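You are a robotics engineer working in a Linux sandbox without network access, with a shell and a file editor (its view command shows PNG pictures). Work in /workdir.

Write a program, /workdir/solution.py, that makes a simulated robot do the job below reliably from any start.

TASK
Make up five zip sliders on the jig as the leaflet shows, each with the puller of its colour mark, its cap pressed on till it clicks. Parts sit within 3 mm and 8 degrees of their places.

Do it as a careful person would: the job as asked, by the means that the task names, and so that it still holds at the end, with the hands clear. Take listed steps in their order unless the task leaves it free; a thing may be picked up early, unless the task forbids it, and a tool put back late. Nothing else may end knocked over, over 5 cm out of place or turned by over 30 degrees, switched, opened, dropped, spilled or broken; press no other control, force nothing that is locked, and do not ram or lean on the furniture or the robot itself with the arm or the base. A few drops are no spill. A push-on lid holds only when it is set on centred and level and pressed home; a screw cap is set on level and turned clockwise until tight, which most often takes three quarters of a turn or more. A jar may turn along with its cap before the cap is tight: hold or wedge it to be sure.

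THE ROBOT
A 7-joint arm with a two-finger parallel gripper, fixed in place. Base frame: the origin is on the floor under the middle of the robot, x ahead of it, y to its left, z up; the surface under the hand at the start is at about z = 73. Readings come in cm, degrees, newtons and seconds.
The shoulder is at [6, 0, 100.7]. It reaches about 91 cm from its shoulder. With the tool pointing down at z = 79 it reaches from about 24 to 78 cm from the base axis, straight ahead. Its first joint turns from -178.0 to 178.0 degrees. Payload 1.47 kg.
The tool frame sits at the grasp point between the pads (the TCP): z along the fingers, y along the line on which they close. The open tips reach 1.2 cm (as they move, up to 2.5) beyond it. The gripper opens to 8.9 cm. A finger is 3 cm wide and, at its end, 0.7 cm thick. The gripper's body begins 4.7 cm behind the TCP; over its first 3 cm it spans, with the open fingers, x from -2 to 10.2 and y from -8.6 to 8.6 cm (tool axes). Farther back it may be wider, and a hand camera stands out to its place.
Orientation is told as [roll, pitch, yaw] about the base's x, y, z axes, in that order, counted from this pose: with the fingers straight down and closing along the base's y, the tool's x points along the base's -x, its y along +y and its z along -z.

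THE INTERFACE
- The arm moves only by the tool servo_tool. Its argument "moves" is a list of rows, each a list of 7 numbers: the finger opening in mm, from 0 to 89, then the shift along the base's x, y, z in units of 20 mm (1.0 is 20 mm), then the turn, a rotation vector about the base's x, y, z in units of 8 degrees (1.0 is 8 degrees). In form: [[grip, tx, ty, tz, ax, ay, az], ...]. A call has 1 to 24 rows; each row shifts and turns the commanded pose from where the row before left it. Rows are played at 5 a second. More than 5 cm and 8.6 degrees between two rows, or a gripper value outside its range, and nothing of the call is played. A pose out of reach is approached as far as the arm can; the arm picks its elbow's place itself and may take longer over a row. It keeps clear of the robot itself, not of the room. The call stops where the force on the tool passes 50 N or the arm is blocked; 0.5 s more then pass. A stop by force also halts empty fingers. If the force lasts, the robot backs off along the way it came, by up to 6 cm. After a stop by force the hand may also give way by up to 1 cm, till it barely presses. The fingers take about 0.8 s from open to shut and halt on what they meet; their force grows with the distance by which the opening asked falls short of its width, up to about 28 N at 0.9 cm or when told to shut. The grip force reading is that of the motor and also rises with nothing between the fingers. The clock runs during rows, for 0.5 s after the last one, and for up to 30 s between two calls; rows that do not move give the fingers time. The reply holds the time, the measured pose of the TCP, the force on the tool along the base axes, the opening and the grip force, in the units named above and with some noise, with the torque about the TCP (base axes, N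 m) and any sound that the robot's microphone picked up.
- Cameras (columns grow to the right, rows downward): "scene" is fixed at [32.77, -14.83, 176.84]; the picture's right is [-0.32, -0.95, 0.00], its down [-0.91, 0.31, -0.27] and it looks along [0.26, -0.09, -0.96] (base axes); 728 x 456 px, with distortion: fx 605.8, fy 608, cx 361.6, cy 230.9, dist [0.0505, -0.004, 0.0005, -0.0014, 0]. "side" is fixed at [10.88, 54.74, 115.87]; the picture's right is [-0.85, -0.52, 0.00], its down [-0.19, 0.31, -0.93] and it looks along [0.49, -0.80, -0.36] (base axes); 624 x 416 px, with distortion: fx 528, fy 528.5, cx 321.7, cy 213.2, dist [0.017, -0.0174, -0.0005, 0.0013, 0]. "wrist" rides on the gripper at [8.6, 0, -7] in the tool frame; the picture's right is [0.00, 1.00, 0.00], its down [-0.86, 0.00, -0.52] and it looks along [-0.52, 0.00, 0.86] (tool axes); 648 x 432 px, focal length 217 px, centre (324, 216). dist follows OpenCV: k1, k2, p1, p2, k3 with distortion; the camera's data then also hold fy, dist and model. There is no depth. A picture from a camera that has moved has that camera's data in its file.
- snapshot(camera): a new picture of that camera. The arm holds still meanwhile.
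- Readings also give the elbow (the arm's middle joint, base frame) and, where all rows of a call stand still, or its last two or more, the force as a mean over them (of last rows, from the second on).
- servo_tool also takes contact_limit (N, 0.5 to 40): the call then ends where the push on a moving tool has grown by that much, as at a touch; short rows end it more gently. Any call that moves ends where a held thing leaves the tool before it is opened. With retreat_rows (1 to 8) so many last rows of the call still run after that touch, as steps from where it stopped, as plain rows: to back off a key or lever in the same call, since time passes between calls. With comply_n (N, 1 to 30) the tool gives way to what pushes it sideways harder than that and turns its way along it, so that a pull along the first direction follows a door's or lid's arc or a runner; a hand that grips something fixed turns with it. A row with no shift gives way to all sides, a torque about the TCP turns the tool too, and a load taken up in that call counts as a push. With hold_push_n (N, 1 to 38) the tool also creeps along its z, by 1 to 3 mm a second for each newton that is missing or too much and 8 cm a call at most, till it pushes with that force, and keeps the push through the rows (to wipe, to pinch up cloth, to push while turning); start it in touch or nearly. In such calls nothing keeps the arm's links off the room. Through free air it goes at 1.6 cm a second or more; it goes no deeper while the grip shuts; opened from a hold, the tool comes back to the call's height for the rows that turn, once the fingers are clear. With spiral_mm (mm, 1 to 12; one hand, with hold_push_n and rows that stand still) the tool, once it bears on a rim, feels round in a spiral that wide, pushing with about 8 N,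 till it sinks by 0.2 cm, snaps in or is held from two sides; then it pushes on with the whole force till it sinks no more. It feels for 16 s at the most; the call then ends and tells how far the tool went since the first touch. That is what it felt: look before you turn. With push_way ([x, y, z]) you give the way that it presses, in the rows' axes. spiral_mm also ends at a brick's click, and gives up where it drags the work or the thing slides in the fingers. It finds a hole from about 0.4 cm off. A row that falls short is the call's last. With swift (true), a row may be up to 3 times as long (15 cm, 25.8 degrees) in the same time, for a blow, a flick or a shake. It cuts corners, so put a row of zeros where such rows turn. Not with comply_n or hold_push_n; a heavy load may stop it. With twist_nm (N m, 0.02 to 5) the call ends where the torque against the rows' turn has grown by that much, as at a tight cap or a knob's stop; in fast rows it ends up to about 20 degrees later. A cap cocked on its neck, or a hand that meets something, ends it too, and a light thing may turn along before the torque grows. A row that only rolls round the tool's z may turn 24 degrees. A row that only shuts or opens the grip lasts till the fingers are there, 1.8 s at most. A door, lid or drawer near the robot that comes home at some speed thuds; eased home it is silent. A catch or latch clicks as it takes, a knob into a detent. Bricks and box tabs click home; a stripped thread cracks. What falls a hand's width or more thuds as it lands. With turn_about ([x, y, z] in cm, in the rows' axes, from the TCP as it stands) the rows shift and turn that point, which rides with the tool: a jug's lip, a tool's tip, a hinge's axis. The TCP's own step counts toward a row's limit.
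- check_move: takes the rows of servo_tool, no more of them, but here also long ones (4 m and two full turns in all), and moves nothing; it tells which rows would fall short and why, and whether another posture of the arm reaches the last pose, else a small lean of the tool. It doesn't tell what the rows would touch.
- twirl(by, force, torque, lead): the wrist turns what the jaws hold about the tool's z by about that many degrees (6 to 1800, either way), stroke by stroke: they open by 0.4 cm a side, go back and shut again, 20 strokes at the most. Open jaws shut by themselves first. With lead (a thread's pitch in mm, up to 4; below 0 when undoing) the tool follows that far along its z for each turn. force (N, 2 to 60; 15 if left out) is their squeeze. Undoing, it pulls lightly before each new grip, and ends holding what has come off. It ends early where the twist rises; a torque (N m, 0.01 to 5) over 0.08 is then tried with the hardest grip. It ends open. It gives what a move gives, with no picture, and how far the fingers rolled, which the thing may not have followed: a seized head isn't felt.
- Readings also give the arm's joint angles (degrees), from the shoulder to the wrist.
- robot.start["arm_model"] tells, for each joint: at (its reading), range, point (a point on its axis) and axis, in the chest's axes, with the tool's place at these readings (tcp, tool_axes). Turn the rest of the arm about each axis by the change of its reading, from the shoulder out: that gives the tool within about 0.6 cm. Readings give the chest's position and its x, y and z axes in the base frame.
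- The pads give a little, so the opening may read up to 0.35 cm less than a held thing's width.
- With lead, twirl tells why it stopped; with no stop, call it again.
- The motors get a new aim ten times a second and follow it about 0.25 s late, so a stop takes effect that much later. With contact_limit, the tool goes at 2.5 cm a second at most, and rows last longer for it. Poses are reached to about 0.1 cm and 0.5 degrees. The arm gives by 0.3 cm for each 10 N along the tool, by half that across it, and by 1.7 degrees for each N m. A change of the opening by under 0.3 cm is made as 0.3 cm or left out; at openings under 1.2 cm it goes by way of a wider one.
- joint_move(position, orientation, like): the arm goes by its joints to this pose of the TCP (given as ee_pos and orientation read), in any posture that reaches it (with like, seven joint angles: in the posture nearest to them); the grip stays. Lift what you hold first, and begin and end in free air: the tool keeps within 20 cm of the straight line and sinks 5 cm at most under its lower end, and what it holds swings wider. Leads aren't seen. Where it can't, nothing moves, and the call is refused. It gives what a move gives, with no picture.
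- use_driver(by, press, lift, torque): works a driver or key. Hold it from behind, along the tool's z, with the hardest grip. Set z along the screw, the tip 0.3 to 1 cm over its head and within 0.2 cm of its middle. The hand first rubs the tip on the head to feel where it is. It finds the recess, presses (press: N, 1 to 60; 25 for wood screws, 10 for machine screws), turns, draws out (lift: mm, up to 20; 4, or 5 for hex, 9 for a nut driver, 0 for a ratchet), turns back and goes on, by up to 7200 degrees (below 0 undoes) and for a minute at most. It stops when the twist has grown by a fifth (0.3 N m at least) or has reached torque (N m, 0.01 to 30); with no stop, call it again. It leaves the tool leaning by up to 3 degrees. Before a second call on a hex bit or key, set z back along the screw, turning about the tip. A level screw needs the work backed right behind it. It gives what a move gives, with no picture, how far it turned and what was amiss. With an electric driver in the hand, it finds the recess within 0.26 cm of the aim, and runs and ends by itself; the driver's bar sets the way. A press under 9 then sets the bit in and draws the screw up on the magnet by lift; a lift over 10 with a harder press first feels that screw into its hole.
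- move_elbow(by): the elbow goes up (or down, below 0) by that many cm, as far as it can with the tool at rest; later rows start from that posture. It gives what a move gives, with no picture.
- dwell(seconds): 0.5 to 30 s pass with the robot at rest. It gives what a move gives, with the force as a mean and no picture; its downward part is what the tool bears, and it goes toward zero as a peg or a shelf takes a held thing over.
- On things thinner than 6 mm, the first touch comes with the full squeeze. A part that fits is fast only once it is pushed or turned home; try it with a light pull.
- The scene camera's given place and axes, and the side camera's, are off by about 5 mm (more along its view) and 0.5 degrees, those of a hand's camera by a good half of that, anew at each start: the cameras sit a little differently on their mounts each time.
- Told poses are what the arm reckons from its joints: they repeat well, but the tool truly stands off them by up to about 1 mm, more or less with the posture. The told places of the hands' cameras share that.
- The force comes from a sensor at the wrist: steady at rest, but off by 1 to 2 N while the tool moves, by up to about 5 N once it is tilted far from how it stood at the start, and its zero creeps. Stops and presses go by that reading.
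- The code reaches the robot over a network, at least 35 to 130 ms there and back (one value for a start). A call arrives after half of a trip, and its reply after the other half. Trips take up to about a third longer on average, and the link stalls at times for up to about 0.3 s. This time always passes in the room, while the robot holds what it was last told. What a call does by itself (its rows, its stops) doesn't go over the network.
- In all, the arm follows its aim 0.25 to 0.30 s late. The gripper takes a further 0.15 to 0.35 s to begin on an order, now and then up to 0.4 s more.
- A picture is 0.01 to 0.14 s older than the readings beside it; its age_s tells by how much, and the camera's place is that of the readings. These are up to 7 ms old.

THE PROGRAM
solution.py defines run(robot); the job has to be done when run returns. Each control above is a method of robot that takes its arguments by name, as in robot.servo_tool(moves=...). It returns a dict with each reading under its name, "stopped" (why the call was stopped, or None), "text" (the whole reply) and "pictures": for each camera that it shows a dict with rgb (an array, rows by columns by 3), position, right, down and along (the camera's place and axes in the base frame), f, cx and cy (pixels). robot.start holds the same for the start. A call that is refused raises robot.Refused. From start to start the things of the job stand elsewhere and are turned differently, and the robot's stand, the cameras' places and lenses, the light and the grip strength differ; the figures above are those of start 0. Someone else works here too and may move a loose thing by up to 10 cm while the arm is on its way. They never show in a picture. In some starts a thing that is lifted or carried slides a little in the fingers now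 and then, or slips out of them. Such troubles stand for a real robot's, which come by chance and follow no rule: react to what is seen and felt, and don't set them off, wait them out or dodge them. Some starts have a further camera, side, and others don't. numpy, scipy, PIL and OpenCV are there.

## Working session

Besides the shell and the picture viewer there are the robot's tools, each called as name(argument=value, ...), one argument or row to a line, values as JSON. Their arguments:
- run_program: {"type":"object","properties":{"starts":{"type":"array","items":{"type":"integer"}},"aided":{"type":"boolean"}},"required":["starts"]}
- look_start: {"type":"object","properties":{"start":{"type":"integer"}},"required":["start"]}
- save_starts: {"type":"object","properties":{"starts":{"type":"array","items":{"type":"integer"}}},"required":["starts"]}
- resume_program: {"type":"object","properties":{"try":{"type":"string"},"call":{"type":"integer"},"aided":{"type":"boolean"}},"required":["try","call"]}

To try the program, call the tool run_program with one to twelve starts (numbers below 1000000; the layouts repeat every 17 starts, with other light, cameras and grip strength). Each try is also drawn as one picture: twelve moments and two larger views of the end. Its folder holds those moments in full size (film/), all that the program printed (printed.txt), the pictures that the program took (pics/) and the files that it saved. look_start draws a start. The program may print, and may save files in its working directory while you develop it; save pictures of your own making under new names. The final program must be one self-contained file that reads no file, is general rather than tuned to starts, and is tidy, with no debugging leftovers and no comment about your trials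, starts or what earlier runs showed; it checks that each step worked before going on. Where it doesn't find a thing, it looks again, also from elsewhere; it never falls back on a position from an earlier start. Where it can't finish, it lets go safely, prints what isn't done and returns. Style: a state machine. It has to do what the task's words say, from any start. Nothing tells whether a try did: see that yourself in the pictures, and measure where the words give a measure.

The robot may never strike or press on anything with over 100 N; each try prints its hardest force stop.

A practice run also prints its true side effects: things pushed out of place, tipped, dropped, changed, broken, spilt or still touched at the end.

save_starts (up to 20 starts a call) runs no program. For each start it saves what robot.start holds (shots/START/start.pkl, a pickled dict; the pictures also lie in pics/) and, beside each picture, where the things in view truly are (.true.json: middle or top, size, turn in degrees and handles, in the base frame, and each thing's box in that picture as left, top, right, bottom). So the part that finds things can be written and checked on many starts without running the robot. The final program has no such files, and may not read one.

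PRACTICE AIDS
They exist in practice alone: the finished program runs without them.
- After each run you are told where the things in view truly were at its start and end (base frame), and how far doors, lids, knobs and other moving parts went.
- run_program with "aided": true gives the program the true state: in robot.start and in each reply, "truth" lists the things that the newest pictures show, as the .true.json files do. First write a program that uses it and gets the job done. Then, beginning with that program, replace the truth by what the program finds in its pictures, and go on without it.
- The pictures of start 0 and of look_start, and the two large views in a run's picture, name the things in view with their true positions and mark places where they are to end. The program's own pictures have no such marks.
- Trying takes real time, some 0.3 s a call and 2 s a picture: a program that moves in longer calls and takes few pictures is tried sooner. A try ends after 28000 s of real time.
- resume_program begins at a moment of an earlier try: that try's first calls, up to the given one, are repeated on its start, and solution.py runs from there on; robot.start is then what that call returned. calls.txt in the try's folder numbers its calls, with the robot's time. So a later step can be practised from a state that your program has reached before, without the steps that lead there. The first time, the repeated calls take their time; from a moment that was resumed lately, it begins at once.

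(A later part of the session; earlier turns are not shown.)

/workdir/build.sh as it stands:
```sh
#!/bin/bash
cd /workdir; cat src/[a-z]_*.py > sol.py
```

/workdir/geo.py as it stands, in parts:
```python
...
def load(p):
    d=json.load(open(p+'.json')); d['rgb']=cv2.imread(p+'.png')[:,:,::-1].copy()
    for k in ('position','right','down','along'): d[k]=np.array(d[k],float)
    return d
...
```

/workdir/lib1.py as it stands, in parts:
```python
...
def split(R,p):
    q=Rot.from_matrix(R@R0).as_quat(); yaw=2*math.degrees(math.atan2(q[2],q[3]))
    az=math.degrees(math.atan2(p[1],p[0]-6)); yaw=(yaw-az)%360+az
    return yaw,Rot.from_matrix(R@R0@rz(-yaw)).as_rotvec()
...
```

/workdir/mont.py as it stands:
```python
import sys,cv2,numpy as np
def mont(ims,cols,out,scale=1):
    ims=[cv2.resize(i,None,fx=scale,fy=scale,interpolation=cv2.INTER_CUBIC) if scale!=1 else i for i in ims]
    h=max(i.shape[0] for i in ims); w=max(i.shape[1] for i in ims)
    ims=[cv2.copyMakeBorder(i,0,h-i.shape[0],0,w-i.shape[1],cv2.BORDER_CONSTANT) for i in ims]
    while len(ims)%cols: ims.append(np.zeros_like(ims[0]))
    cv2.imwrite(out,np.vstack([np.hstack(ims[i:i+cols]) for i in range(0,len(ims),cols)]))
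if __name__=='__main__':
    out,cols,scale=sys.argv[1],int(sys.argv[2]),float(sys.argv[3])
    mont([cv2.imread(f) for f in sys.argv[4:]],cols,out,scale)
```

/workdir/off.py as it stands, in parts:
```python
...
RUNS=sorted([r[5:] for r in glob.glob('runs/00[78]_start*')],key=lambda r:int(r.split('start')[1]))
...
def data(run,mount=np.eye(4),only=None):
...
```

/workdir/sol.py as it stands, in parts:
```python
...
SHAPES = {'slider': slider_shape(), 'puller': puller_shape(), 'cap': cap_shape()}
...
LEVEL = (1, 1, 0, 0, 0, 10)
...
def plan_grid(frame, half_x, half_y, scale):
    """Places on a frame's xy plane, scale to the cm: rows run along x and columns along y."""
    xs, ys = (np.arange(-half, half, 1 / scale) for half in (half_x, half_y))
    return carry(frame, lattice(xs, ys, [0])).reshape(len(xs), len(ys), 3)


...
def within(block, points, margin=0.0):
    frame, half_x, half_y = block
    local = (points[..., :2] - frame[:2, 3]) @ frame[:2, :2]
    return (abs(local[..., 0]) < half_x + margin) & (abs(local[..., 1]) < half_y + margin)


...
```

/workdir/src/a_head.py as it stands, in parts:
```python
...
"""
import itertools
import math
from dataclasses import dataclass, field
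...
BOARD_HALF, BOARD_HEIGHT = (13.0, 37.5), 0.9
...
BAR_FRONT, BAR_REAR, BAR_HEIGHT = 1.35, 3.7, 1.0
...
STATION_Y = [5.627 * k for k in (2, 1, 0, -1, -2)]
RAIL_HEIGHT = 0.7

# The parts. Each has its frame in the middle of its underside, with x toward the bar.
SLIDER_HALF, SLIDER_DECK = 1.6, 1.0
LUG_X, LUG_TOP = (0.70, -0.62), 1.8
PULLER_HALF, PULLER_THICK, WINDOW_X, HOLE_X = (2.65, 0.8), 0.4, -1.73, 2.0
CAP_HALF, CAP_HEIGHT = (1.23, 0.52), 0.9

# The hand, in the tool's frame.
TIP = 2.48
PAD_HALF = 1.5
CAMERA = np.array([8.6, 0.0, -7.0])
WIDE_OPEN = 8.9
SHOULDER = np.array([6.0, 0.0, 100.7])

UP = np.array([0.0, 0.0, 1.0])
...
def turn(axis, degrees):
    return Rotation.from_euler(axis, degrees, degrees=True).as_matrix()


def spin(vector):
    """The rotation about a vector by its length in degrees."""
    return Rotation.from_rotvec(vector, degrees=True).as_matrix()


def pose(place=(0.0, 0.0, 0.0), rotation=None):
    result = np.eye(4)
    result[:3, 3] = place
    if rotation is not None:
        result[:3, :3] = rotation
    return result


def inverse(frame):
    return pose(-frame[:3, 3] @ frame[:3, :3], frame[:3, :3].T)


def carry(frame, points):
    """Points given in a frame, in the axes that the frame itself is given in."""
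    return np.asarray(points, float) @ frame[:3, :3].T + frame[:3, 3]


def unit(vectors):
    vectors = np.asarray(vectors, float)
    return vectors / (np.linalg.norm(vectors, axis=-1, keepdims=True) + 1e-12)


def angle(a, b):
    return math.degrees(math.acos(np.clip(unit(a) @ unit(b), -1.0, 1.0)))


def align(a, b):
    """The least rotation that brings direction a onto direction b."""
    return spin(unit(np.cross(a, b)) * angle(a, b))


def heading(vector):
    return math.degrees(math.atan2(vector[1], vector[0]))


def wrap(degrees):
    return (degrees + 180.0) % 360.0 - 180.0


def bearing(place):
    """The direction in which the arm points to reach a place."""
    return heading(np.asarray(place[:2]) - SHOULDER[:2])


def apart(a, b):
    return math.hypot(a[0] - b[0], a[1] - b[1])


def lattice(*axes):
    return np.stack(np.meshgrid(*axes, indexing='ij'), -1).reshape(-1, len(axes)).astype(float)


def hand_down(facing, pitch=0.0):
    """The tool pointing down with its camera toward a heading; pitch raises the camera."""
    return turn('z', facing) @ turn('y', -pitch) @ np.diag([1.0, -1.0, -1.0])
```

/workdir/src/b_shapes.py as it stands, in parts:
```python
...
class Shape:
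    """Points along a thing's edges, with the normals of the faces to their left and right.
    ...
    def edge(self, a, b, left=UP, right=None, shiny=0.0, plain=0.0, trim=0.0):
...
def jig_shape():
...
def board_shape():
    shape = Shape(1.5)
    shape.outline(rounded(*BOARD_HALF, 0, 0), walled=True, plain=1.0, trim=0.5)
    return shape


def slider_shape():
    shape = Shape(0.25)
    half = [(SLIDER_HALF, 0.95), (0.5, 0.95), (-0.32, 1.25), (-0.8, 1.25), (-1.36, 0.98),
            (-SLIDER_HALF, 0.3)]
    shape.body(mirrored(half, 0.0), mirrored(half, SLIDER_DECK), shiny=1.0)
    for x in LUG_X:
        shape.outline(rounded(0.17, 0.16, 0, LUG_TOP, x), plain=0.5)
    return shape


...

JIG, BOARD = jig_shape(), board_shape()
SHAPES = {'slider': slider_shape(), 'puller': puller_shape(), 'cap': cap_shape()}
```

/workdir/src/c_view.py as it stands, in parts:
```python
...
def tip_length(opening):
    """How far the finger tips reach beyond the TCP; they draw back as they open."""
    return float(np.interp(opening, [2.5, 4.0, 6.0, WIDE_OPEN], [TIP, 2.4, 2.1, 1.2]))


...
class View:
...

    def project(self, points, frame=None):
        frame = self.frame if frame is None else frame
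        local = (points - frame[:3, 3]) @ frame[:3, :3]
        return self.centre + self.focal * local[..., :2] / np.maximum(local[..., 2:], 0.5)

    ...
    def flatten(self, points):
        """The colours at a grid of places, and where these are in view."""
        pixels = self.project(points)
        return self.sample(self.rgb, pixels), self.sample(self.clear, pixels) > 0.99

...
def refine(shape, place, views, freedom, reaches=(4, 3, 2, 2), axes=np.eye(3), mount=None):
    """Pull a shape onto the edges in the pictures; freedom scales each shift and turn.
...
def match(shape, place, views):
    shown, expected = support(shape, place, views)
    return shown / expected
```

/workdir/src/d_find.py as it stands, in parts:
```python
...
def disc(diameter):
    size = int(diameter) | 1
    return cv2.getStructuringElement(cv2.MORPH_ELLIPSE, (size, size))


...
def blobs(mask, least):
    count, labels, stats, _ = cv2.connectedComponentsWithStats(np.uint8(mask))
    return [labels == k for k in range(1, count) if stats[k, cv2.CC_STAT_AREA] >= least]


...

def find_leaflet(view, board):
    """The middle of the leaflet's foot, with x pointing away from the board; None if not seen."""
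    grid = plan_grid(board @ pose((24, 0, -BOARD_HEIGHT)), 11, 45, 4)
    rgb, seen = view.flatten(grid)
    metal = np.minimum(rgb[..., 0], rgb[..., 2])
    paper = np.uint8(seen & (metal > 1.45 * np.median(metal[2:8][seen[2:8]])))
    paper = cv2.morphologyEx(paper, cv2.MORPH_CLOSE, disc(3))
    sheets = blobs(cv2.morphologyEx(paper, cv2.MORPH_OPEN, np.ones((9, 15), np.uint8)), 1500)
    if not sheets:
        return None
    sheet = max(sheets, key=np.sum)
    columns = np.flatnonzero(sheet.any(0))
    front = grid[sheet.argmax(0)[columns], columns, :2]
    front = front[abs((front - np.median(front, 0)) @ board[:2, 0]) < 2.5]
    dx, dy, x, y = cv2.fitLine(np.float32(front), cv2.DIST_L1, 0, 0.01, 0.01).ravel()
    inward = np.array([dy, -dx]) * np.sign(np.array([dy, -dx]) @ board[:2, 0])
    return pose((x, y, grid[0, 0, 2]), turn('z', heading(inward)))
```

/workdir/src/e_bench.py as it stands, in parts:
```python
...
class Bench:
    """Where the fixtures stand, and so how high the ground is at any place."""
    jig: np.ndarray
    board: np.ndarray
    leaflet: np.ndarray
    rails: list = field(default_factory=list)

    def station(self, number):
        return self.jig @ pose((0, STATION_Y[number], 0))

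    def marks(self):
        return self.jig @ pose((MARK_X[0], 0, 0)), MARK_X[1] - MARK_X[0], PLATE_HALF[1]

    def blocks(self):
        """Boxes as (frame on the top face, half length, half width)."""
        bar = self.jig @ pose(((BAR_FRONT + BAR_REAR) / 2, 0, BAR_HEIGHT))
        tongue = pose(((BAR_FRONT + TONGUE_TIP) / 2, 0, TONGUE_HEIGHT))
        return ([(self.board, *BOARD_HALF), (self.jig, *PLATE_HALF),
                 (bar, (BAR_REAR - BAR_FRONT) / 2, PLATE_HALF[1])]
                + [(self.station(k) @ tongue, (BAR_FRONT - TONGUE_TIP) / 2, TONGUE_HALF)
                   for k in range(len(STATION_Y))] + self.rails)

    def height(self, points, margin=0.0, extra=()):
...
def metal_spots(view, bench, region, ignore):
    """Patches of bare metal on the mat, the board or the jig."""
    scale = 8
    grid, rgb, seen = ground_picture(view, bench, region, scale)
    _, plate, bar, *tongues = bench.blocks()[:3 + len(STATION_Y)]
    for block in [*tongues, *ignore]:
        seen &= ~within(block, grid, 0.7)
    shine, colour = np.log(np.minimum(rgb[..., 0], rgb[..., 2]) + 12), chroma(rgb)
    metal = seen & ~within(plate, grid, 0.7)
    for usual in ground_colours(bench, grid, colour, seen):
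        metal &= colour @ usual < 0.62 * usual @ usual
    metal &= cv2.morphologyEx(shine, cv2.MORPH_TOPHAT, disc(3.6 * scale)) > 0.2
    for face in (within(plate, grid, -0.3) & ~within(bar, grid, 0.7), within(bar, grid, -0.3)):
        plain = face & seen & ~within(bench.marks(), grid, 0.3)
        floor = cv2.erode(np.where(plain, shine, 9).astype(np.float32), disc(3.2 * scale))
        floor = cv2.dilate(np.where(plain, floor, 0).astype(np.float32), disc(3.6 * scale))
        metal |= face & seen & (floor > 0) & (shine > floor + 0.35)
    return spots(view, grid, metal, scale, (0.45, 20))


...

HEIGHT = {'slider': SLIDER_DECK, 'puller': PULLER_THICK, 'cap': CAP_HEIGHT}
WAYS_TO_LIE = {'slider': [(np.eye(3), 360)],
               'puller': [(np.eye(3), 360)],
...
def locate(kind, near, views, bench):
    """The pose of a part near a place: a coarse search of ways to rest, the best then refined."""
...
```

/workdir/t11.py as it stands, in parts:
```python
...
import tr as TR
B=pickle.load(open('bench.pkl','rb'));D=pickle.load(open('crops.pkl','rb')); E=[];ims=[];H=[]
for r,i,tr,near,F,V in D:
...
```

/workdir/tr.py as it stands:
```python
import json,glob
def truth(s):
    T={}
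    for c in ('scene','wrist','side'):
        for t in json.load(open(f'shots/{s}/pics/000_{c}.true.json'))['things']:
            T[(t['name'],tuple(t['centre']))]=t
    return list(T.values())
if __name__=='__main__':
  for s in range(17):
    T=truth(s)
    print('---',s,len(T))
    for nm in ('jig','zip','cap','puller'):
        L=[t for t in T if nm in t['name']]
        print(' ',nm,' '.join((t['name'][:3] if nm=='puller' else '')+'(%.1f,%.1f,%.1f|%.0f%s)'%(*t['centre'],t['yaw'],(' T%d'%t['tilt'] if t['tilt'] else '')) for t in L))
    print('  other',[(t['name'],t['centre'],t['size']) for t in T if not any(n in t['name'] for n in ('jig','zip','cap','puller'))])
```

```bash
cd /workdir && python - <<'E'
p='src/e_bench.py'; s=open(p).read()
s=s.replace('''    rails: list = field(default_factory=list)
''','''    rails: list = field(default_factory=list)
    fitted: list = field(default_factory=lambda: [{} for _ in STATION_Y])
''')
s=s.replace('''    def blocks(self):''','''    def fitted_blocks(self, number, kinds=KINDS):
        """The boxes round the parts on a station, whose poses are kept in the station's frame."""
        return [(self.station(number) @ place @ pose((0, 0, HEIGHT[kind])), *HALF[kind])
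                for kind, place in self.fitted[number].items() if kind in kinds]

    def assemblies(self):
        return [block for k in range(len(STATION_Y)) for block in self.fitted_blocks(k)]

    def lugs(self):
        return [(self.station(k) @ parts['slider'] @ pose((0, 0, LUG_TOP)), 1.0, 0.25)
                for k, parts in enumerate(self.fitted) if 'slider' in parts]

    def blocks(self):''')
s=s.replace("HEIGHT = {'slider': SLIDER_DECK, 'puller': PULLER_THICK, 'cap': CAP_HEIGHT}\n","")
s=s.replace("for block in [*tongues, *ignore]:","for block in [*tongues, *bench.assemblies(), *ignore]:")
open(p,'w').write(s)
p='src/a_head.py'; s=open(p).read()
a=s.index("SLIDER_HALF, SLIDER_DECK"); b=s.index("# The hand, in")
s=s[:a]+'''KINDS = ('slider', 'puller', 'cap')
HALF = {'slider': (1.6, 1.25), 'puller': (2.65, 0.8), 'cap': (1.23, 0.52)}
HEIGHT = {'slider': 1.0, 'puller': 0.4, 'cap': 0.9}
LUG_X, LUG_TOP = (0.70, -0.62), 1.8
WINDOW_X, HOLE_X = -1.73, 2.0
SLIDER_X = BAR_FRONT - HALF['slider'][0]
SEAT = {'slider': (SLIDER_X, 0.0, 0.0),
        'puller': (SLIDER_X + LUG_X[0] - WINDOW_X, 0.0, HEIGHT['slider']),
        'cap': (SLIDER_X + np.mean(LUG_X), 0.0, HEIGHT['slider'] + HEIGHT['puller'])}

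'''+s[b:]
s=s.replace("import itertools\n","import copy\nimport enum\nimport itertools\n")
s=s.replace("SHOULDER = np.array([6.0, 0.0, 100.7])","SHOULDER = np.array([6.0, 0.0, 100.7])\nWRIST_BEHIND, WRIST_ASIDE, ARM_REACH, WRIST_TURN = 24.7, 7.6, 63.5, 160")
open(p,'w').write(s)
import glob
for p in glob.glob('src/[b-e]_*.py'):
    s=open(p).read()
    for a,b in (('SLIDER_HALF',"HALF['slider'][0]"),('SLIDER_DECK',"HEIGHT['slider']"),('PULLER_HALF',"HALF['puller']"),('PULLER_THICK',"HEIGHT['puller']"),('CAP_HALF',"HALF['cap']"),('CAP_HEIGHT',"HEIGHT['cap']")): s=s.replace(a,b)
    open(p,'w').write(s)
p='src/c_view.py'; s=open(p).read()
s=s.replace('''    def project(self''','''    def without(self, blocks):
        """The same picture with what some boxes cover left out."""
        other = copy.copy(self)
        other.clear = self.clear.copy()
        for frame, half_x, half_y in blocks:
            x, y = half_x + 0.15, half_y + 0.15
            corners = self.project(carry(frame, lattice([-x, x], [-y, y], [0.05, -0.4])))
            cv2.fillConvexPoly(other.clear, cv2.convexHull(np.int32(corners.round())), 0)
        return other

    def project(self''')
open(p,'w').write(s)
E
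cat > src/f_plan.py <<'E'
# ---------------------------------------------------------------- planning for the hand

def attitude(frame):
    """A tool's facing, kept within half a turn of the arm's bearing, and its lean as a vector."""
    lean = unit(np.cross(-UP, frame[:3, 2])) * angle(-UP, frame[:3, 2])
    ahead = bearing(frame[:3, 3])
    return ahead + wrap(heading(spin(-lean) @ frame[:3, 0]) - ahead), lean


def path(start, end, step):
    """Poses along a straight line, turning the way that the wrist can."""
    (facing_a, lean_a), (facing_b, lean_b) = attitude(start), attitude(end)
    shift = end[:3, 3] - start[:3, 3]
    sweep = abs(facing_b - facing_a) + np.linalg.norm(lean_b - lean_a)
    count = max(1, math.ceil(max(np.linalg.norm(shift) / step, sweep / 8.2)))
    return [pose(start[:3, 3] + shift * share, spin(lean_a + (lean_b - lean_a) * share)
                 @ hand_down(facing_a + (facing_b - facing_a) * share))
            for share in np.linspace(0, 1, count + 1)]


def raised(frame, by):
    return pose((0, 0, by)) @ frame


def reachable(frame):
    way = frame[:3, 2]
    reach = frame[:3, 3] - WRIST_BEHIND * way - SHOULDER
    reach = reach - WRIST_ASIDE * unit(reach - way * (reach @ way))
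    return (22 < np.linalg.norm(reach) < ARM_REACH
            and abs(attitude(frame)[0] - bearing(frame[:3, 3])) < WRIST_TURN)


def finger_points(opening):
    tip, inner = tip_length(opening), opening / 2
    across = np.linspace(-PAD_HALF, PAD_HALF, 7)
    finger = np.vstack([lattice(across, inner + np.array([0, 0.35, 0.7]), [tip]),
                        lattice(across[::3], [inner, inner + 0.7], [tip - 0.6]),
                        lattice(across[::3], [inner + 1.35], [tip - 1.4])])
    return np.vstack([finger, finger * (1, -1, 1)])


def hand_points(opening):
    """Points on the outside of the fingers, knuckles, body, camera and wrist."""
    knuckle = max(5.3, opening / 2 + 4.2)
    return np.vstack([finger_points(opening),
                      lattice([-1.6, 1.6], np.array([-1, 1]) * (opening / 2 + 2.2), [-1.0]),
                      lattice([-2.5, 0, 2.5], np.linspace(-knuckle, knuckle, 9), [-3.7]),
                      lattice([6, 8.5, 11], [-2.5, 0, 2.5], [-4.8, -9]),
                      lattice([-5.5], np.linspace(-3, 3, 5), [-8, -10, -12]),
                      lattice([-5, 0, 5], [-5, 0, 5], [-12, -16, -20, -25])])


def clearance(points, bench, obstacles, margin=0.4):
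    """How far points stay above the bench and the parts on it."""
    extra = [*bench.assemblies(), *bench.lugs(), *obstacles]
    return (points[..., 2] - bench.height(points, margin, extra)).min(-1)


@dataclass
class Grip:
    """A way to take a part: the part's axis along which the pads close, and what they bear on."""
    axis: int
    width: float
    faces: np.ndarray
    deepest: float

    @property
    def opening(self):
        return self.width + 1.2


BY_LUGS = Grip(1, 0.48, lattice(np.add.outer(LUG_X, [-0.15, 0.15]).ravel(), [0],
                                np.linspace(1.15, 1.65, 6)), 0.3)
BY_EDGES = Grip(1, 1.6, lattice(np.linspace(-1.2, 1.2, 5), [0], np.linspace(0.03, 0.37, 5)), 0.25)
BY_SIDES = Grip(1, 1.0, lattice(np.linspace(-1, 1, 5), [0], np.linspace(0.1, 0.7, 7)), 0.28)
BY_ENDS = Grip(0, 2.44, lattice([0], np.linspace(-0.3, 0.3, 3), np.linspace(0.1, 0.7, 7)), 0.35)
GRIPS = {'slider': [BY_LUGS], 'puller': [BY_EDGES], 'cap': [BY_SIDES, BY_ENDS]}


@dataclass
class Grasp:
    grip: Grip
    frame: np.ndarray


def best_grasp(fit, options, bench, obstacles):
    """The cheapest of (cost, grip, rotation, slides along the pad) that is clear and in reach."""
    found = []
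    for cost, grip, rotation, slides in options:
        offsets = lattice(slides, [0], grip.deepest - np.arange(0, 0.55, 0.05))
        places = carry(fit.place, grip.faces.mean(0)) + (offsets - (0, 0, TIP)) @ rotation.T
        fingers = np.vstack([finger_points(grip.width), finger_points(grip.opening)])
        points = places[:, None] + fingers @ rotation.T
        free = clearance(points, bench, obstacles, 0.15) > 0.06
        if grip is BY_LUGS:
            local = carry(inverse(fit.place), points)
            over = (abs(local[..., :2]) < np.add(HALF['slider'], 0.2)).all(-1)
            free &= ~(over & (local[..., 2] < HEIGHT['slider'] + 0.09)).any(1)
        share = np.ones(len(places))
        for side in (-0.5, 0.5):
            face = carry(fit.place, grip.faces + np.eye(3)[grip.axis] * side * grip.width)
            local = (face - places[:, None]) @ rotation
            on_pad = (abs(local[..., 0]) < PAD_HALF - 0.05) & (local[..., 2] < TIP - 0.1)
            share = np.minimum(share, on_pad.mean(1))
        costs = cost + 3 * (1 - share) + 0.25 * abs(offsets[:, 0]) - 0.3 * offsets[:, 2]
        costs[~free | (share < 0.25)] = np.inf
        if np.isfinite(costs.min()):
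            found.append((costs.min(), Grasp(grip, pose(places[costs.argmin()], rotation))))
    for _, grasp in sorted(found, key=lambda entry: entry[0]):
        body = hand_points(grasp.grip.opening)[len(finger_points(0)):]
        above = grasp.frame @ pose((0, 0, -2.5))
        if reachable(grasp.frame) and reachable(above) and all(
                clearance(carry(frame, body), bench, obstacles) > 0.6 for frame in (grasp.frame, above)):
            return grasp
    return None


def fitting_grasp(fit, bench, obstacles):
    """A level grasp of an upright part, from which it can go straight onto the jig."""
    facing = heading(fit.place[:3, 0])
    facings = [facing, facing + 180] if fit.kind == 'cap' else [facing]
    options = [(abs(wrap(f - bearing(fit.middle))) / 300, GRIPS[fit.kind][0], hand_down(f),
                [0, -0.3, 0.3]) for f in facings]
    return best_grasp(fit, options, bench, obstacles)


def moving_grasp(fit, bench, obstacles):
    """Any grasp good enough to carry a part to a clear place, the hand leaning as needed."""
    options = []
    for grip, sense in itertools.product(GRIPS[fit.kind], (1, -1)):
        closing = fit.place[:3, grip.axis] * sense
        if abs(closing[2]) > 0.7:
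            continue
        facing = heading(np.cross(UP, closing))
        roll = math.degrees(math.asin(closing[2]))
        for pitch, skew in itertools.product(range(-24, 41, 8), (0, -8, 8, -15, 15, -22, 22)):
            rotation = hand_down(facing) @ turn('x', skew - roll) @ turn('y', pitch)
            askew = min(angle(rotation[:, 2], -fit.place[:3, 2]), angle(rotation[:, 2], fit.place[:3, 2]))
            cost = ((skew / 16) ** 2 + (askew / 40) ** 2 + (angle(rotation[:, 2], -UP) / 45) ** 2
                    + abs(wrap(facing - bearing(fit.middle))) / 300 + 0.3 * (grip is BY_ENDS))
            options.append((cost, grip, rotation, np.arange(-1.2, 1.21, 0.4)))
    return best_grasp(fit, options, bench, obstacles)


def rolling_grasp(fit, opening_way, bench, obstacles):
    """A grasp at the pads' rear corner; pitching the hand then turns the cap's opening downward."""
    standing = abs(fit.place[2, 0]) > 0.7
    across = fit.place[:3, 2 if standing else 1]
    sides = [across, -across] if abs(opening_way[2]) > 0.7 else [opening_way]
    options = [(abs(wrap(heading(-side) - bearing(fit.middle))) / 300, BY_SIDES if standing else BY_ENDS,
                hand_down(heading(-side), -4), [1.0]) for side in sides]
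    return best_grasp(fit, options, bench, obstacles)


def clear_places(near, bench, obstacles):
    """Level places with room all round and in easy reach, the nearest first."""
    places = plan_grid(bench.board, BOARD_HALF[0] + 10, BOARD_HALF[1] + 8, 0.5).reshape(-1, 3)
    reach = np.linalg.norm(places[:, :2] - SHOULDER[:2], axis=1)
    places = places[(reach > 38) & (reach < 60)]
    around = places[:, None] + lattice(*[np.linspace(-4.5, 4.5, 10)] * 2, [0])
    ground = bench.height(around, 0.2, [*bench.assemblies(), *obstacles])
    places[:, 2] = ground.max(1)
    level = (np.ptp(ground, axis=1) < 0.05) & (places[:, 2] < bench.board[2, 3] + 0.05)
    return sorted(places[level], key=lambda place: apart(place, near))


def putting_pose(held, rolling, near, bench, obstacles):
    """The pose in which the hand sets a held part down at a clear place, flat or rolled over."""
    part = carry(held.offset, SHAPES[held.kind].points)
    fingers = finger_points(held.grip.width)
    up = max((side * held.offset[:3, k] for k in range(3) for side in (1, -1)
              if k != held.grip.axis), key=lambda way: way @ held.up)
    level = math.degrees(math.atan2(up[0], -up[2]))

    def fall(pitch):
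        heights = [(points @ hand_down(0, pitch)[2]).min() for points in (part, fingers)]
        return max(heights[0] - heights[1], 0) + abs(pitch + level) / 60

    pitch = ROLL_PITCH if rolling else min(np.clip(np.arange(-24, 25, 4) - level, -25, 45), key=fall)
    for place in clear_places(near, bench, obstacles):
        ahead = bearing(place)

        def awkward(facing):
            off = wrap(heading(hand_down(facing, pitch) @ held.offset[:3, 0]) - ahead)
            return (facing - ahead) ** 2 + 1.2 * (wrap(2 * off) / 2 if held.kind == 'cap' else off) ** 2

        facings = ahead + (np.array([-90, 90]) if rolling else np.arange(-100, 101, 10))
        for facing in sorted(facings, key=awkward)[:2]:
            rotation = hand_down(facing, pitch)
            lowest = (np.vstack([part, fingers]) @ rotation[2]).min()
            middle = rotation @ part.mean(0)
            frame = pose(place - (middle[0], middle[1], lowest), rotation)
            body = hand_points(held.grip.opening)[len(fingers):]
            if reachable(frame) and clearance(carry(frame, body), bench, obstacles) > 0.5:
                return frame
    return None


E
sed -i 's/^WIDE_OPEN = 8.9/WIDE_OPEN = 8.9\nROLL_PITCH = 62/' src/a_head.py; ./build.sh
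cat > t12.py <<'E'
from off import *
import time,collections
from types import SimpleNamespace as NS
B=pickle.load(open('bench.pkl','rb'));D=pickle.load(open('crops.pkl','rb')); C=collections.Counter()
try: FITS=pickle.load(open('fits2.pkl','rb'))
except: 
    FITS=[S.locate(tr['name'].split()[-1],near,V,S.Bench(B[r][0],B[r][2],B[r][3])) for r,i,tr,near,F,V in D]; pickle.dump(FITS,open('fits2.pkl','wb'))
for (r,i,tr,near,F,V),f in zip(D,FITS):
    j,m,b,l=B[r]; bench=S.Bench(j,b,l)
    obs=[(S.pose((*g.middle[:2],g.middle[2]+(1.4 if g.kind=='slider' else .7))),*[1.7 if g.kind=='slider' else 1.2]*2) for d,g in zip(D,FITS) if d[0]==r and g is not f and (f.kind=='slider' or g.kind=='cap')]
    t=time.time()
    if f.upright and S.fitting_grasp(f,bench,obs): C['direct']+=1; continue
    if f.flat and not f.upright and S.rolling_grasp(f,S.UP,bench,obs): C['roll']+=1; continue
    g=S.moving_grasp(f,bench,obs); C['move']+=1
    if g is None: print(r,i,f.kind,tr['tilt'],f.middle,'NONE'); continue
    fa,le=S.attitude(g.frame); off=S.inverse(g.frame)@f.place; ax=off[:3,g.grip.axis]; skew=S.angle(ax*np.sign(ax[1]),[0,1,0])
    off[:3,:3]=S.align(ax*np.sign(ax[1]),[0,1,0])@off[:3,:3]
    h=NS(kind=f.kind,grip=g.grip,offset=off,up=g.frame[2,:3]); pp=S.putting_pose(h,False,f.middle,bench,obs)
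    c=S.carry(S.inverse(g.frame)@f.place,g.grip.faces.mean(0))
    print(r[9:].ljust(2),f.kind[:3],'T%d'%tr['tilt'],'ax',g.grip.axis,'face %.0f lean %.0f skew %.0f x %.1f depth %.2f'%(fa-S.bearing(f.middle),np.linalg.norm(le),skew,c[0],S.TIP-c[2]),'put',None if pp is None else '%.0f cm pitch %.0f tilt %.0f'%(S.apart(pp[:3,3],f.middle),np.linalg.norm(S.attitude(pp)[1]),S.angle((pp@off)[:3,2],S.UP)),'%.1fs'%(time.time()-t))
print(C)
E
python t12.py
```

```text
1  cap T0 ax 0 face 157 lean 8 skew 0 x 0.8 depth 0.20 put 19 cm pitch 8 tilt 16 0.6s
1  cap T0 ax 1 face 23 lean 16 skew 0 x -0.4 depth 0.03 put 19 cm pitch 16 tilt 32 0.5s
007_start1 4 slider 27 [65.15 40.65 74.26] NONE
1  sli T29 ax 1 face -32 lean 26 skew 0 x 0.0 depth 0.20 put 6 cm pitch 3 tilt 7 0.4s
2  cap T46 ax 1 face -153 lean 31 skew 8 x 0.8 depth -0.07 put 11 cm pitch 34 tilt 89 0.5s
2  sli T0 ax 1 face -10 lean 0 skew 0 x -0.0 depth 0.30 put 2 cm pitch 0 tilt 0 0.3s
007_start2 8 cap 90 [45.91 24.25 73.51] NONE
2  sli T31 ax 1 face -34 lean 29 skew 0 x 0.0 depth 0.20 put 6 cm pitch 4 tilt 8 0.3s
007_start3 1 cap 180 [75.14  4.08 73.46] NONE
3  sli T17 ax 1 face 71 lean 16 skew 0 x 0.0 depth 0.25 put 12 cm pitch 1 tilt 1 0.4s
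3  sli T18 ax 1 face 89 lean 19 skew 0 x 0.0 depth 0.25 put 4 cm pitch 1 tilt 3 0.4s
3  sli T24 ax 1 face -31 lean 25 skew 0 x 0.0 depth 0.25 put 7 cm pitch 1 tilt 2 0.4s
4  cap T0 ax 1 face 37 lean 0 skew 0 x -1.2 depth 0.28 put 4 cm pitch 0 tilt 0 0.5s
4  sli T27 ax 1 face 68 lean 19 skew 8 x -0.4 depth 0.10 put 10 cm pitch 2 tilt 5 0.4s
4  sli T18 ax 1 face 19 lean 16 skew 0 x -0.0 depth 0.25 put 5 cm pitch 2 tilt 4 0.4s
008_start6 2 slider 26 [73.86 10.19 74.13] NONE
6  sli T27 ax 1 face 77 lean 20 skew 8 x 0.0 depth 0.10 put 13 cm pitch 0 tilt 1 0.4s
008_start7 1 cap 0 [ 74.36 -12.12  73.51] NONE
7  sli T33 ax 1 face 82 lean 24 skew 8 x 0.0 depth 0.05 put 9 cm pitch 2 tilt 5 0.3s
7  cap T0 ax 0 face 42 lean 0 skew 0 x 0.4 depth 0.30 put 10 cm pitch 0 tilt 0 0.5s
007_start8 0 cap 180 [ 75.13 -20.03  73.5 ] NONE
8  cap T32 ax 1 face -8 lean 24 skew 0 x -1.2 depth 0.28 put 9 cm pitch 25 tilt 80 0.5s
8  sli T0 ax 1 face -2 lean 16 skew 0 x -0.4 depth -0.00 put 12 cm pitch 16 tilt 32 0.3s
8  sli T26 ax 1 face 63 lean 24 skew 0 x 0.4 depth 0.05 put 16 cm pitch 11 tilt 22 0.3s
008_start9 0 cap 24 [ 74.03 -17.    73.86] NONE
9  sli T31 ax 1 face -42 lean 33 skew 0 x -0.4 depth 0.10 put 9 cm pitch 11 tilt 21 0.3s
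9  sli T0 ax 1 face 10 lean 0 skew 0 x 0.0 depth 0.30 put 9 cm pitch 0 tilt 0 0.3s
9  sli T29 ax 1 face -74 lean 20 skew 8 x 0.0 depth 0.00 put 14 cm pitch 5 tilt 11 0.3s
10 cap T38 ax 1 face 69 lean 24 skew 8 x -0.0 depth 0.13 put 7 cm pitch 8 tilt 16 0.4s
10 sli T23 ax 1 face -75 lean 22 skew 0 x -0.0 depth 0.30 put 5 cm pitch 0 tilt 0 0.3s
10 sli T33 ax 1 face -64 lean 33 skew 0 x 0.4 depth -0.00 put 10 cm pitch 15 tilt 29 0.3s
11 cap T0 ax 0 face -89 lean 0 skew 0 x -0.0 depth 0.30 put 17 cm pitch 0 tilt 0 0.4s
008_start11 2 slider 29 [73.95 17.47 74.13] NONE
11 sli T0 ax 1 face 3 lean 8 skew 0 x -0.4 depth 0.15 put 19 cm pitch 8 tilt 16 0.3s
11 sli T21 ax 1 face 26 lean 19 skew 0 x -0.0 depth 0.20 put 5 cm pitch 3 tilt 7 0.3s
11 sli T26 ax 1 face 45 lean 27 skew 0 x 0.0 depth 0.25 put 8 cm pitch 2 tilt 4 0.3s
12 sli T0 ax 1 face -77 lean 8 skew 8 x -0.0 depth 0.10 put 29 cm pitch 0 tilt 0 0.3s
12 sli T21 ax 1 face -57 lean 23 skew 0 x -0.4 depth 0.20 put 21 cm pitch 5 tilt 10 0.3s
12 sli T20 ax 1 face 3 lean 19 skew 0 x -0.0 depth 0.25 put 4 cm pitch 1 tilt 1 0.3s
12 sli T0 ax 1 face -18 lean 0 skew 0 x -0.0 depth 0.30 put 8 cm pitch 0 tilt 0 0.3s
13 cap T30 ax 1 face -2 lean 24 skew 0 x -1.2 depth 0.28 put 9 cm pitch 25 tilt 79 0.5s
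13 sli T18 ax 1 face 50 lean 17 skew 0 x -0.0 depth 0.25 put 9 cm pitch 1 tilt 1 0.3s
13 sli T28 ax 1 face 85 lean 26 skew 0 x 0.0 depth 0.25 put 5 cm pitch 1 tilt 3 0.3s
13 cap T36 ax 1 face -59 lean 22 skew 8 x 0.0 depth 0.03 put 6 cm pitch 11 tilt 23 0.4s
13 sli T20 ax 1 face -28 lean 16 skew 0 x 0.4 depth 0.25 put 12 cm pitch 3 tilt 6 0.3s
13 sli T22 ax 1 face 34 lean 19 skew 0 x -0.0 depth 0.20 put 13 cm pitch 4 tilt 8 0.3s
008_start14 0 cap 25 [ 73.89 -18.71  73.98] NONE
14 sli T18 ax 1 face -45 lean 17 skew 0 x 0.0 depth 0.30 put 6 cm pitch 0 tilt 1 0.3s
14 cap T0 ax 1 face -43 lean 0 skew 0 x 1.2 depth 0.28 put 7 cm pitch 0 tilt 0 0.4s
15 cap T0 ax 0 face -104 lean 0 skew 0 x -0.0 depth 0.30 put 14 cm pitch 0 tilt 0 0.4s
15 cap T180 ax 0 face 73 lean 8 skew 0 x -0.8 depth 0.30 put 12 cm pitch 8 tilt 164 0.4s
15 sli T36 ax 1 face 13 lean 35 skew 0 x -0.4 depth 0.25 put 5 cm pitch 3 tilt 5 0.3s
15 sli T27 ax 1 face 13 lean 28 skew 0 x -0.0 depth 0.25 put 6 cm pitch 1 tilt 3 0.3s
16 cap T180 ax 0 face -9 lean 0 skew 0 x 0.4 depth 0.35 put 9 cm pitch 0 tilt 180 0.4s
Counter({'direct': 94, 'move': 54})
```

```bash
cd /workdir && sed -i 's/level = math.degrees(math.atan2(up\[0\], -up\[2\]))/level = math.degrees(math.atan2(up[0], -up[2]))/; s/abs(pitch + level) \/ 60/abs(pitch - level) \/ 60/; s/np.arange(-24, 25, 4) - level, -25, 45/np.arange(-24, 25, 4) + level, -25, 45/' src/f_plan.py && ./build.sh && cat > t13.py <<'E'
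from off import *
B=pickle.load(open('bench.pkl','rb'));D=pickle.load(open('crops.pkl','rb'));FITS=pickle.load(open('fits2.pkl','rb'))
for (r,i,tr,near,F,V),f in zip(D,FITS):
    if (r[9:],i) not in (('1',4),('2',8),('3',1),('6',2),('7',1),('8',0),('9',0),('11',2),('14',0)): continue
    j,m,b,l=B[r]; bench=S.Bench(j,b,l); log=[]
    R,Cl=S.reachable,S.clearance
    S.reachable=lambda fr:True; g1=S.moving_grasp(f,bench,[]); S.reachable=R
    def cl(p,b,o,m=.4): return Cl(p,b,o,m) if m<.3 else 9
    S.clearance=cl; g2=S.moving_grasp(f,bench,[]); S.clearance=Cl
    print(r[9:],f.kind,'behind %.1f'%S.carry(S.inverse(l),f.middle)[0],'r %.1f'%S.apart(f.middle,S.SHOULDER),'axis %.0f'%S.heading(f.place[:3,0]))
    for g in g1,g2:
        if g:
            fa,le=S.attitude(g.frame); P=S.hand_points(g.grip.opening)[78:]; W=S.carry(g.frame,P); c=W[:,2]-bench.height(W,.4)
            print('   ',g.grip.axis,round(fa),le,R(g.frame),P[c.argmin()],c.min().round(1))
        else: print('    none')
import inspect
E
python t13.py; cat runs/004_start0/printed.txt | grep -i -m3 "short\|reach"; grep -l check_move runs/*/calls.txt
```

```text
1 slider behind -19.3 r 71.8 axis -84
    1 95 [-24.1    0.33   0.  ] False [11.   2.5 -4.8] 3.8
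    none
2 cap behind -29.9 r 46.7 axis 107
    none
    none
3 cap behind -2.0 r 69.3 axis 63
    none
    none
6 slider behind -4.0 r 68.6 axis -100
    none
    none
7 cap behind -3.2 r 69.4 axis 168
    1 168 [ 0. -0.  0.] False [-5.5  3.  -8. ] 2.4
    1 -12 [ 0. -0.  0.] True [11.  -2.5 -4.8] -10.3
8 cap behind -1.6 r 72.0 axis 66
    none
    none
9 cap behind -4.2 r 70.1 axis 39
    1 -145 [ 0.47 10.01 -0.  ] False [-5.5 -3.  -8. ] 1.6
    none
11 slider behind -3.2 r 70.2 axis 80
    none
    none
14 cap behind -3.3 r 70.4 axis 32
    1 -154 [14.24 -1.83  0.  ] False [-5.5 -3.  -8. ] 4.3
    none
```

```bash
cd /workdir && cat > t14.py <<'E'
from off import *
B=pickle.load(open('bench.pkl','rb'));ims=[]
for r,i in (('007_start3',1),('007_start8',0),('008_start6',2),('008_start11',2),('008_start9',0),('007_start2',8)):
    j,m,b,l=B[r]; tr,V=data(r,m,only=('part',))['parts'][i]; c=np.array(tr['centre'])
    for v in (V[1],V[2]):
        g=S.plan_grid(S.pose((c[0],c[1],73.05)),5,6.5,32); im=np.uint8(255*(v.flatten(g)[0]/255)**.7)[:,:,::-1].copy()
        d=S.carry(S.inverse(l),g)[...,0]; im[(abs(d)<.02)]=(0,0,255)
        im[S.within((b,13,37.5),g,.02)&~S.within((b,13,37.5),g,-.02)]=(255,0,0)
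        im=im[::-1,::-1].copy(); cv2.putText(im,r[9:],(3,15),0,.5,(0,0,255)); ims.append(im)
mont(ims,4,'v/a.png')
import tr as TR
print([t for t in TR.truth(3) if 'leaf' in t['name']][:1])
E
python t14.py
```

```text
[]
```

View /workdir/v/a.png

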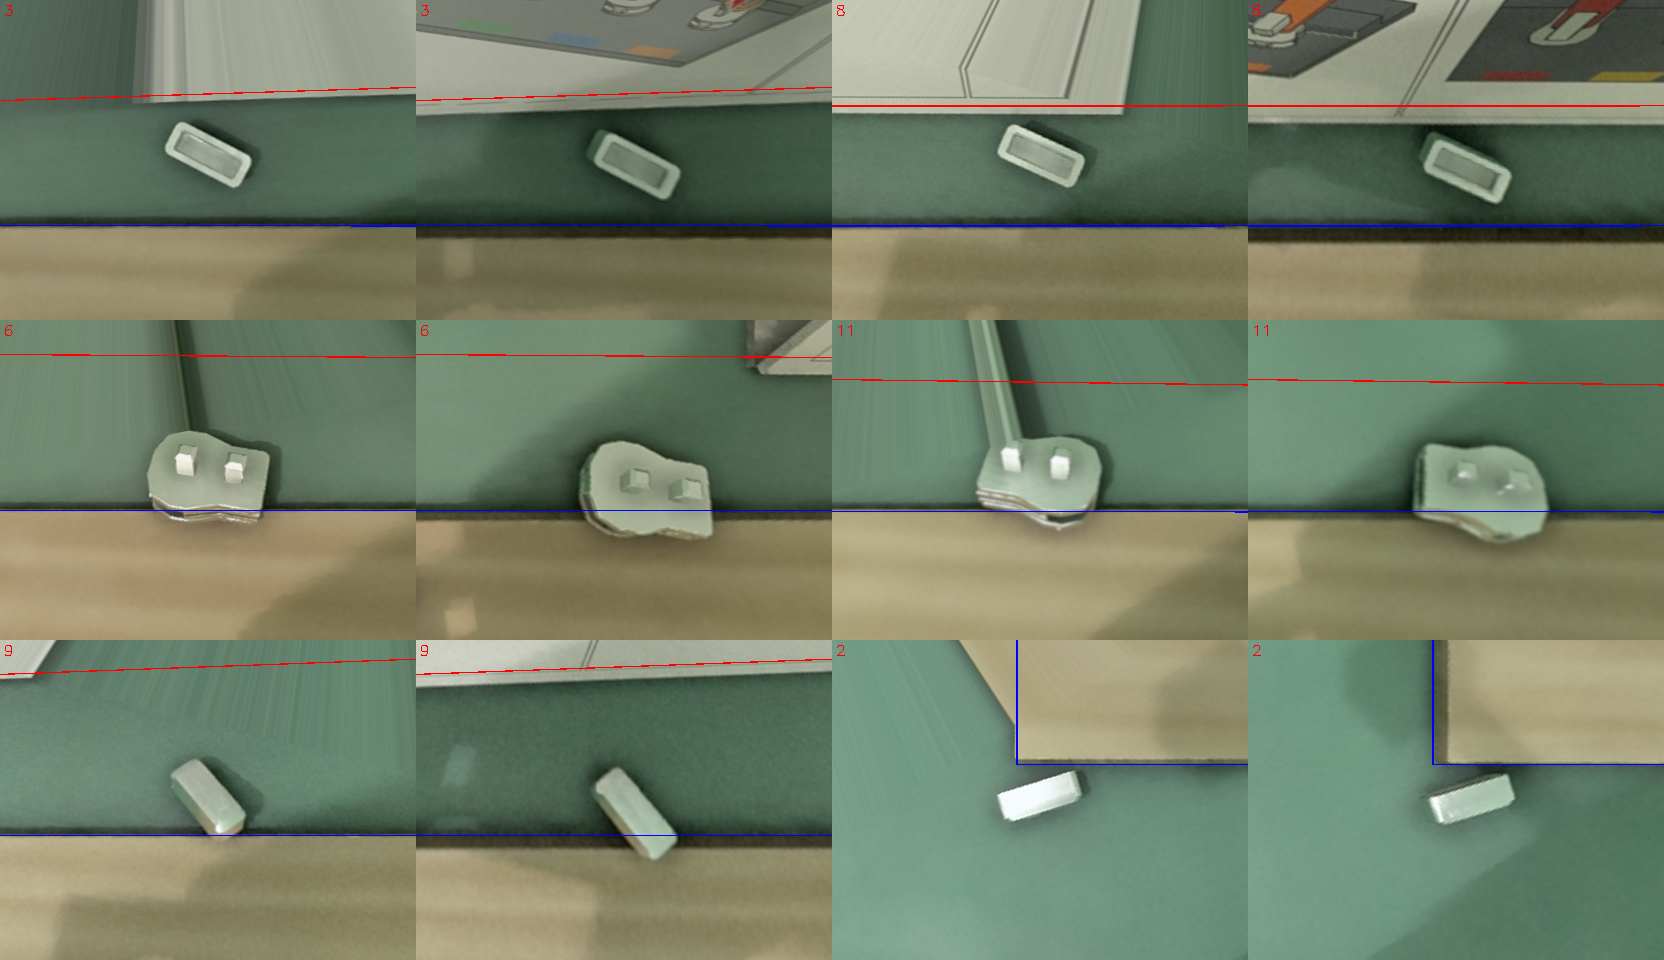

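```bash
cd /workdir && python - <<'E'
p='src/d_find.py'; s=open(p).read()
a=s.index("def find_leaflet")
s=s[:a]+'''def find_leaflet(view, board):
    """The middle of the leaflet's lower edge, with x pointing away from the board, or None."""
    grid = plan_grid(board @ pose((24, 0, LEAFLET_FOOT - BOARD_HEIGHT)), 11, 45, 4)
    rgb, seen = view.flatten(grid)
    metal = np.minimum(rgb[..., 0], rgb[..., 2])
    paper = np.uint8(seen & (metal > 1.45 * np.median(metal[2:8][seen[2:8]])))
    paper = cv2.morphologyEx(paper, cv2.MORPH_CLOSE, disc(3))
    sheets = blobs(cv2.morphologyEx(paper, cv2.MORPH_OPEN, np.ones((9, 15), np.uint8)), 1500)
    if not sheets:
        return None
    sheet = max(sheets, key=np.sum)
    columns = np.flatnonzero(sheet.any(0))
    front = grid[sheet.argmax(0)[columns], columns]
    front = front[abs((front - np.median(front, 0)) @ board[:3, 0]) < 2.5]
    dx, dy, x, y = cv2.fitLine(np.float32(front[:, :2]), cv2.DIST_L1, 0, 0.01, 0.01).ravel()
    inward = np.array([dy, -dx, 0]) * np.sign(np.array([dy, -dx]) @ board[:2, 0])
    front = front[abs((front - (x, y, 0)) @ inward) < 0.5]
    guess = pose((front[0] + front[-1]) / 2, turn('z', heading(inward)))
    return refine(LEAFLET, guess, [view], LEVEL, (8, 6, 4, 3, 2))


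'''
open(p,'w').write(s)
p='src/b_shapes.py'; s=open(p).read()
s=s.replace('''def slider_shape''','''def leaflet_shape():
    shape = Shape(1.0)
    corners = [(10 / LEAFLET_SLOPE, LEAFLET_HALF, 10), (0, LEAFLET_HALF, 0),
               (0, -LEAFLET_HALF, 0), (10 / LEAFLET_SLOPE, -LEAFLET_HALF, 10)]
    for a, b in zip(corners, corners[1:]):
        shape.edge(a, b, unit((-LEAFLET_SLOPE, 0, 1)), plain=1.0, trim=0.5)
    return shape


def slider_shape''').replace("JIG, BOARD = jig_shape(), board_shape()","JIG, BOARD, LEAFLET = jig_shape(), board_shape(), leaflet_shape()")
open(p,'w').write(s)
p='src/a_head.py'; s=open(p).read()
s=s.replace("RAIL_HEIGHT = 0.7\n","RAIL_HEIGHT = 0.7\nLEAFLET_HALF, LEAFLET_FOOT, LEAFLET_SLOPE = 21.0, 0.8, 1.73\n")
open(p,'w').write(s)
E
./build.sh; cat > t15.py <<'E'
from off import *
B=pickle.load(open('bench.pkl','rb')); ims=[]
for r in RUNS:
    j,m,b,l=B[r]; d=data(r,m,only=('first','survey','cal')); V=d['first']+d['survey']+d['cal']
    l=S.find_leaflet(V[0],b); best=[]
    for h in (20.6,21,21.3,21.6,22):
        S.LEAFLET_HALF=h; sh=S.leaflet_shape(); l2=S.refine(sh,l,V,(1,1,1,0,10,10),(6,4,3,2,2)); best.append((S.match(sh,l2,V),h,l2))
    mt,h,l2=max(best,key=lambda x:x[0])
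    print(r[9:].ljust(2),l[:3,3]-j[:3,3],round(S.heading(l[:3,0]),1),'->',l2[:3,3]-j[:3,3],round(S.heading(l2[:3,0]),1),'lean',round(S.angle(l2[:3,0],S.UP)-90,1),h,round(mt,2))
E
python t15.py
```

```text
1  [17.54 -3.26 -0.9 ] -2.8 -> [17.57 -3.27 -1.04] -2.7 lean 0.1 21 0.94
2  [17.75 -4.16 -0.9 ] 2.4 -> [17.79 -4.16 -1.11] 2.4 lean -0.4 21 0.96
3  [17.64  1.83 -0.9 ] 1.9 -> [17.69  1.86 -1.07] 1.8 lean 0.1 21 0.96
4  [18.25  7.39 -0.9 ] -1.7 -> [18.33  7.35 -1.17] -1.6 lean -0.5 21 0.94
6  [17.8  -2.14 -0.9 ] -0.1 -> [17.82 -2.16 -1.05] -0.1 lean -0.4 21 0.94
7  [17.74  2.94 -0.9 ] 0.0 -> [17.82  2.92 -1.05] -0.1 lean -0.1 21 0.92
8  [17.01  1.27 -0.9 ] -0.2 -> [17.05  1.26 -1.07] -0.3 lean -0.1 21 0.97
9  [18.16  3.65 -0.9 ] 2.1 -> [18.23  3.65 -1.06] 2.1 lean 0.2 21 0.94
10 [16.92 -3.97 -0.9 ] 2.8 -> [17.02 -3.96 -1.15] 2.7 lean -0.2 21 0.93
11 [16.88 -1.55 -0.9 ] -0.9 -> [16.94 -1.57 -1.08] -0.9 lean -0.3 21 0.96
12 [17.98  3.   -0.9 ] 3.1 -> [18.07  3.   -1.11] 3.1 lean -0.9 21 0.91
13 [17.44 -3.32 -0.9 ] -0.4 -> [17.49 -3.36 -1.07] -0.4 lean -0.1 21 0.95
14 [17.4  -0.02 -0.9 ] 0.1 -> [17.48 -0.02 -1.13] 0.0 lean -0.4 21 0.96
15 [17.08  7.03 -0.9 ] -3.5 -> [17.19  6.99 -1.09] -3.4 lean -0.5 21 0.91
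16 [17.54 -1.29 -0.9 ] 4.7 -> [17.59 -1.33 -1.1 ] 4.6 lean -0.1 21 0.96
```

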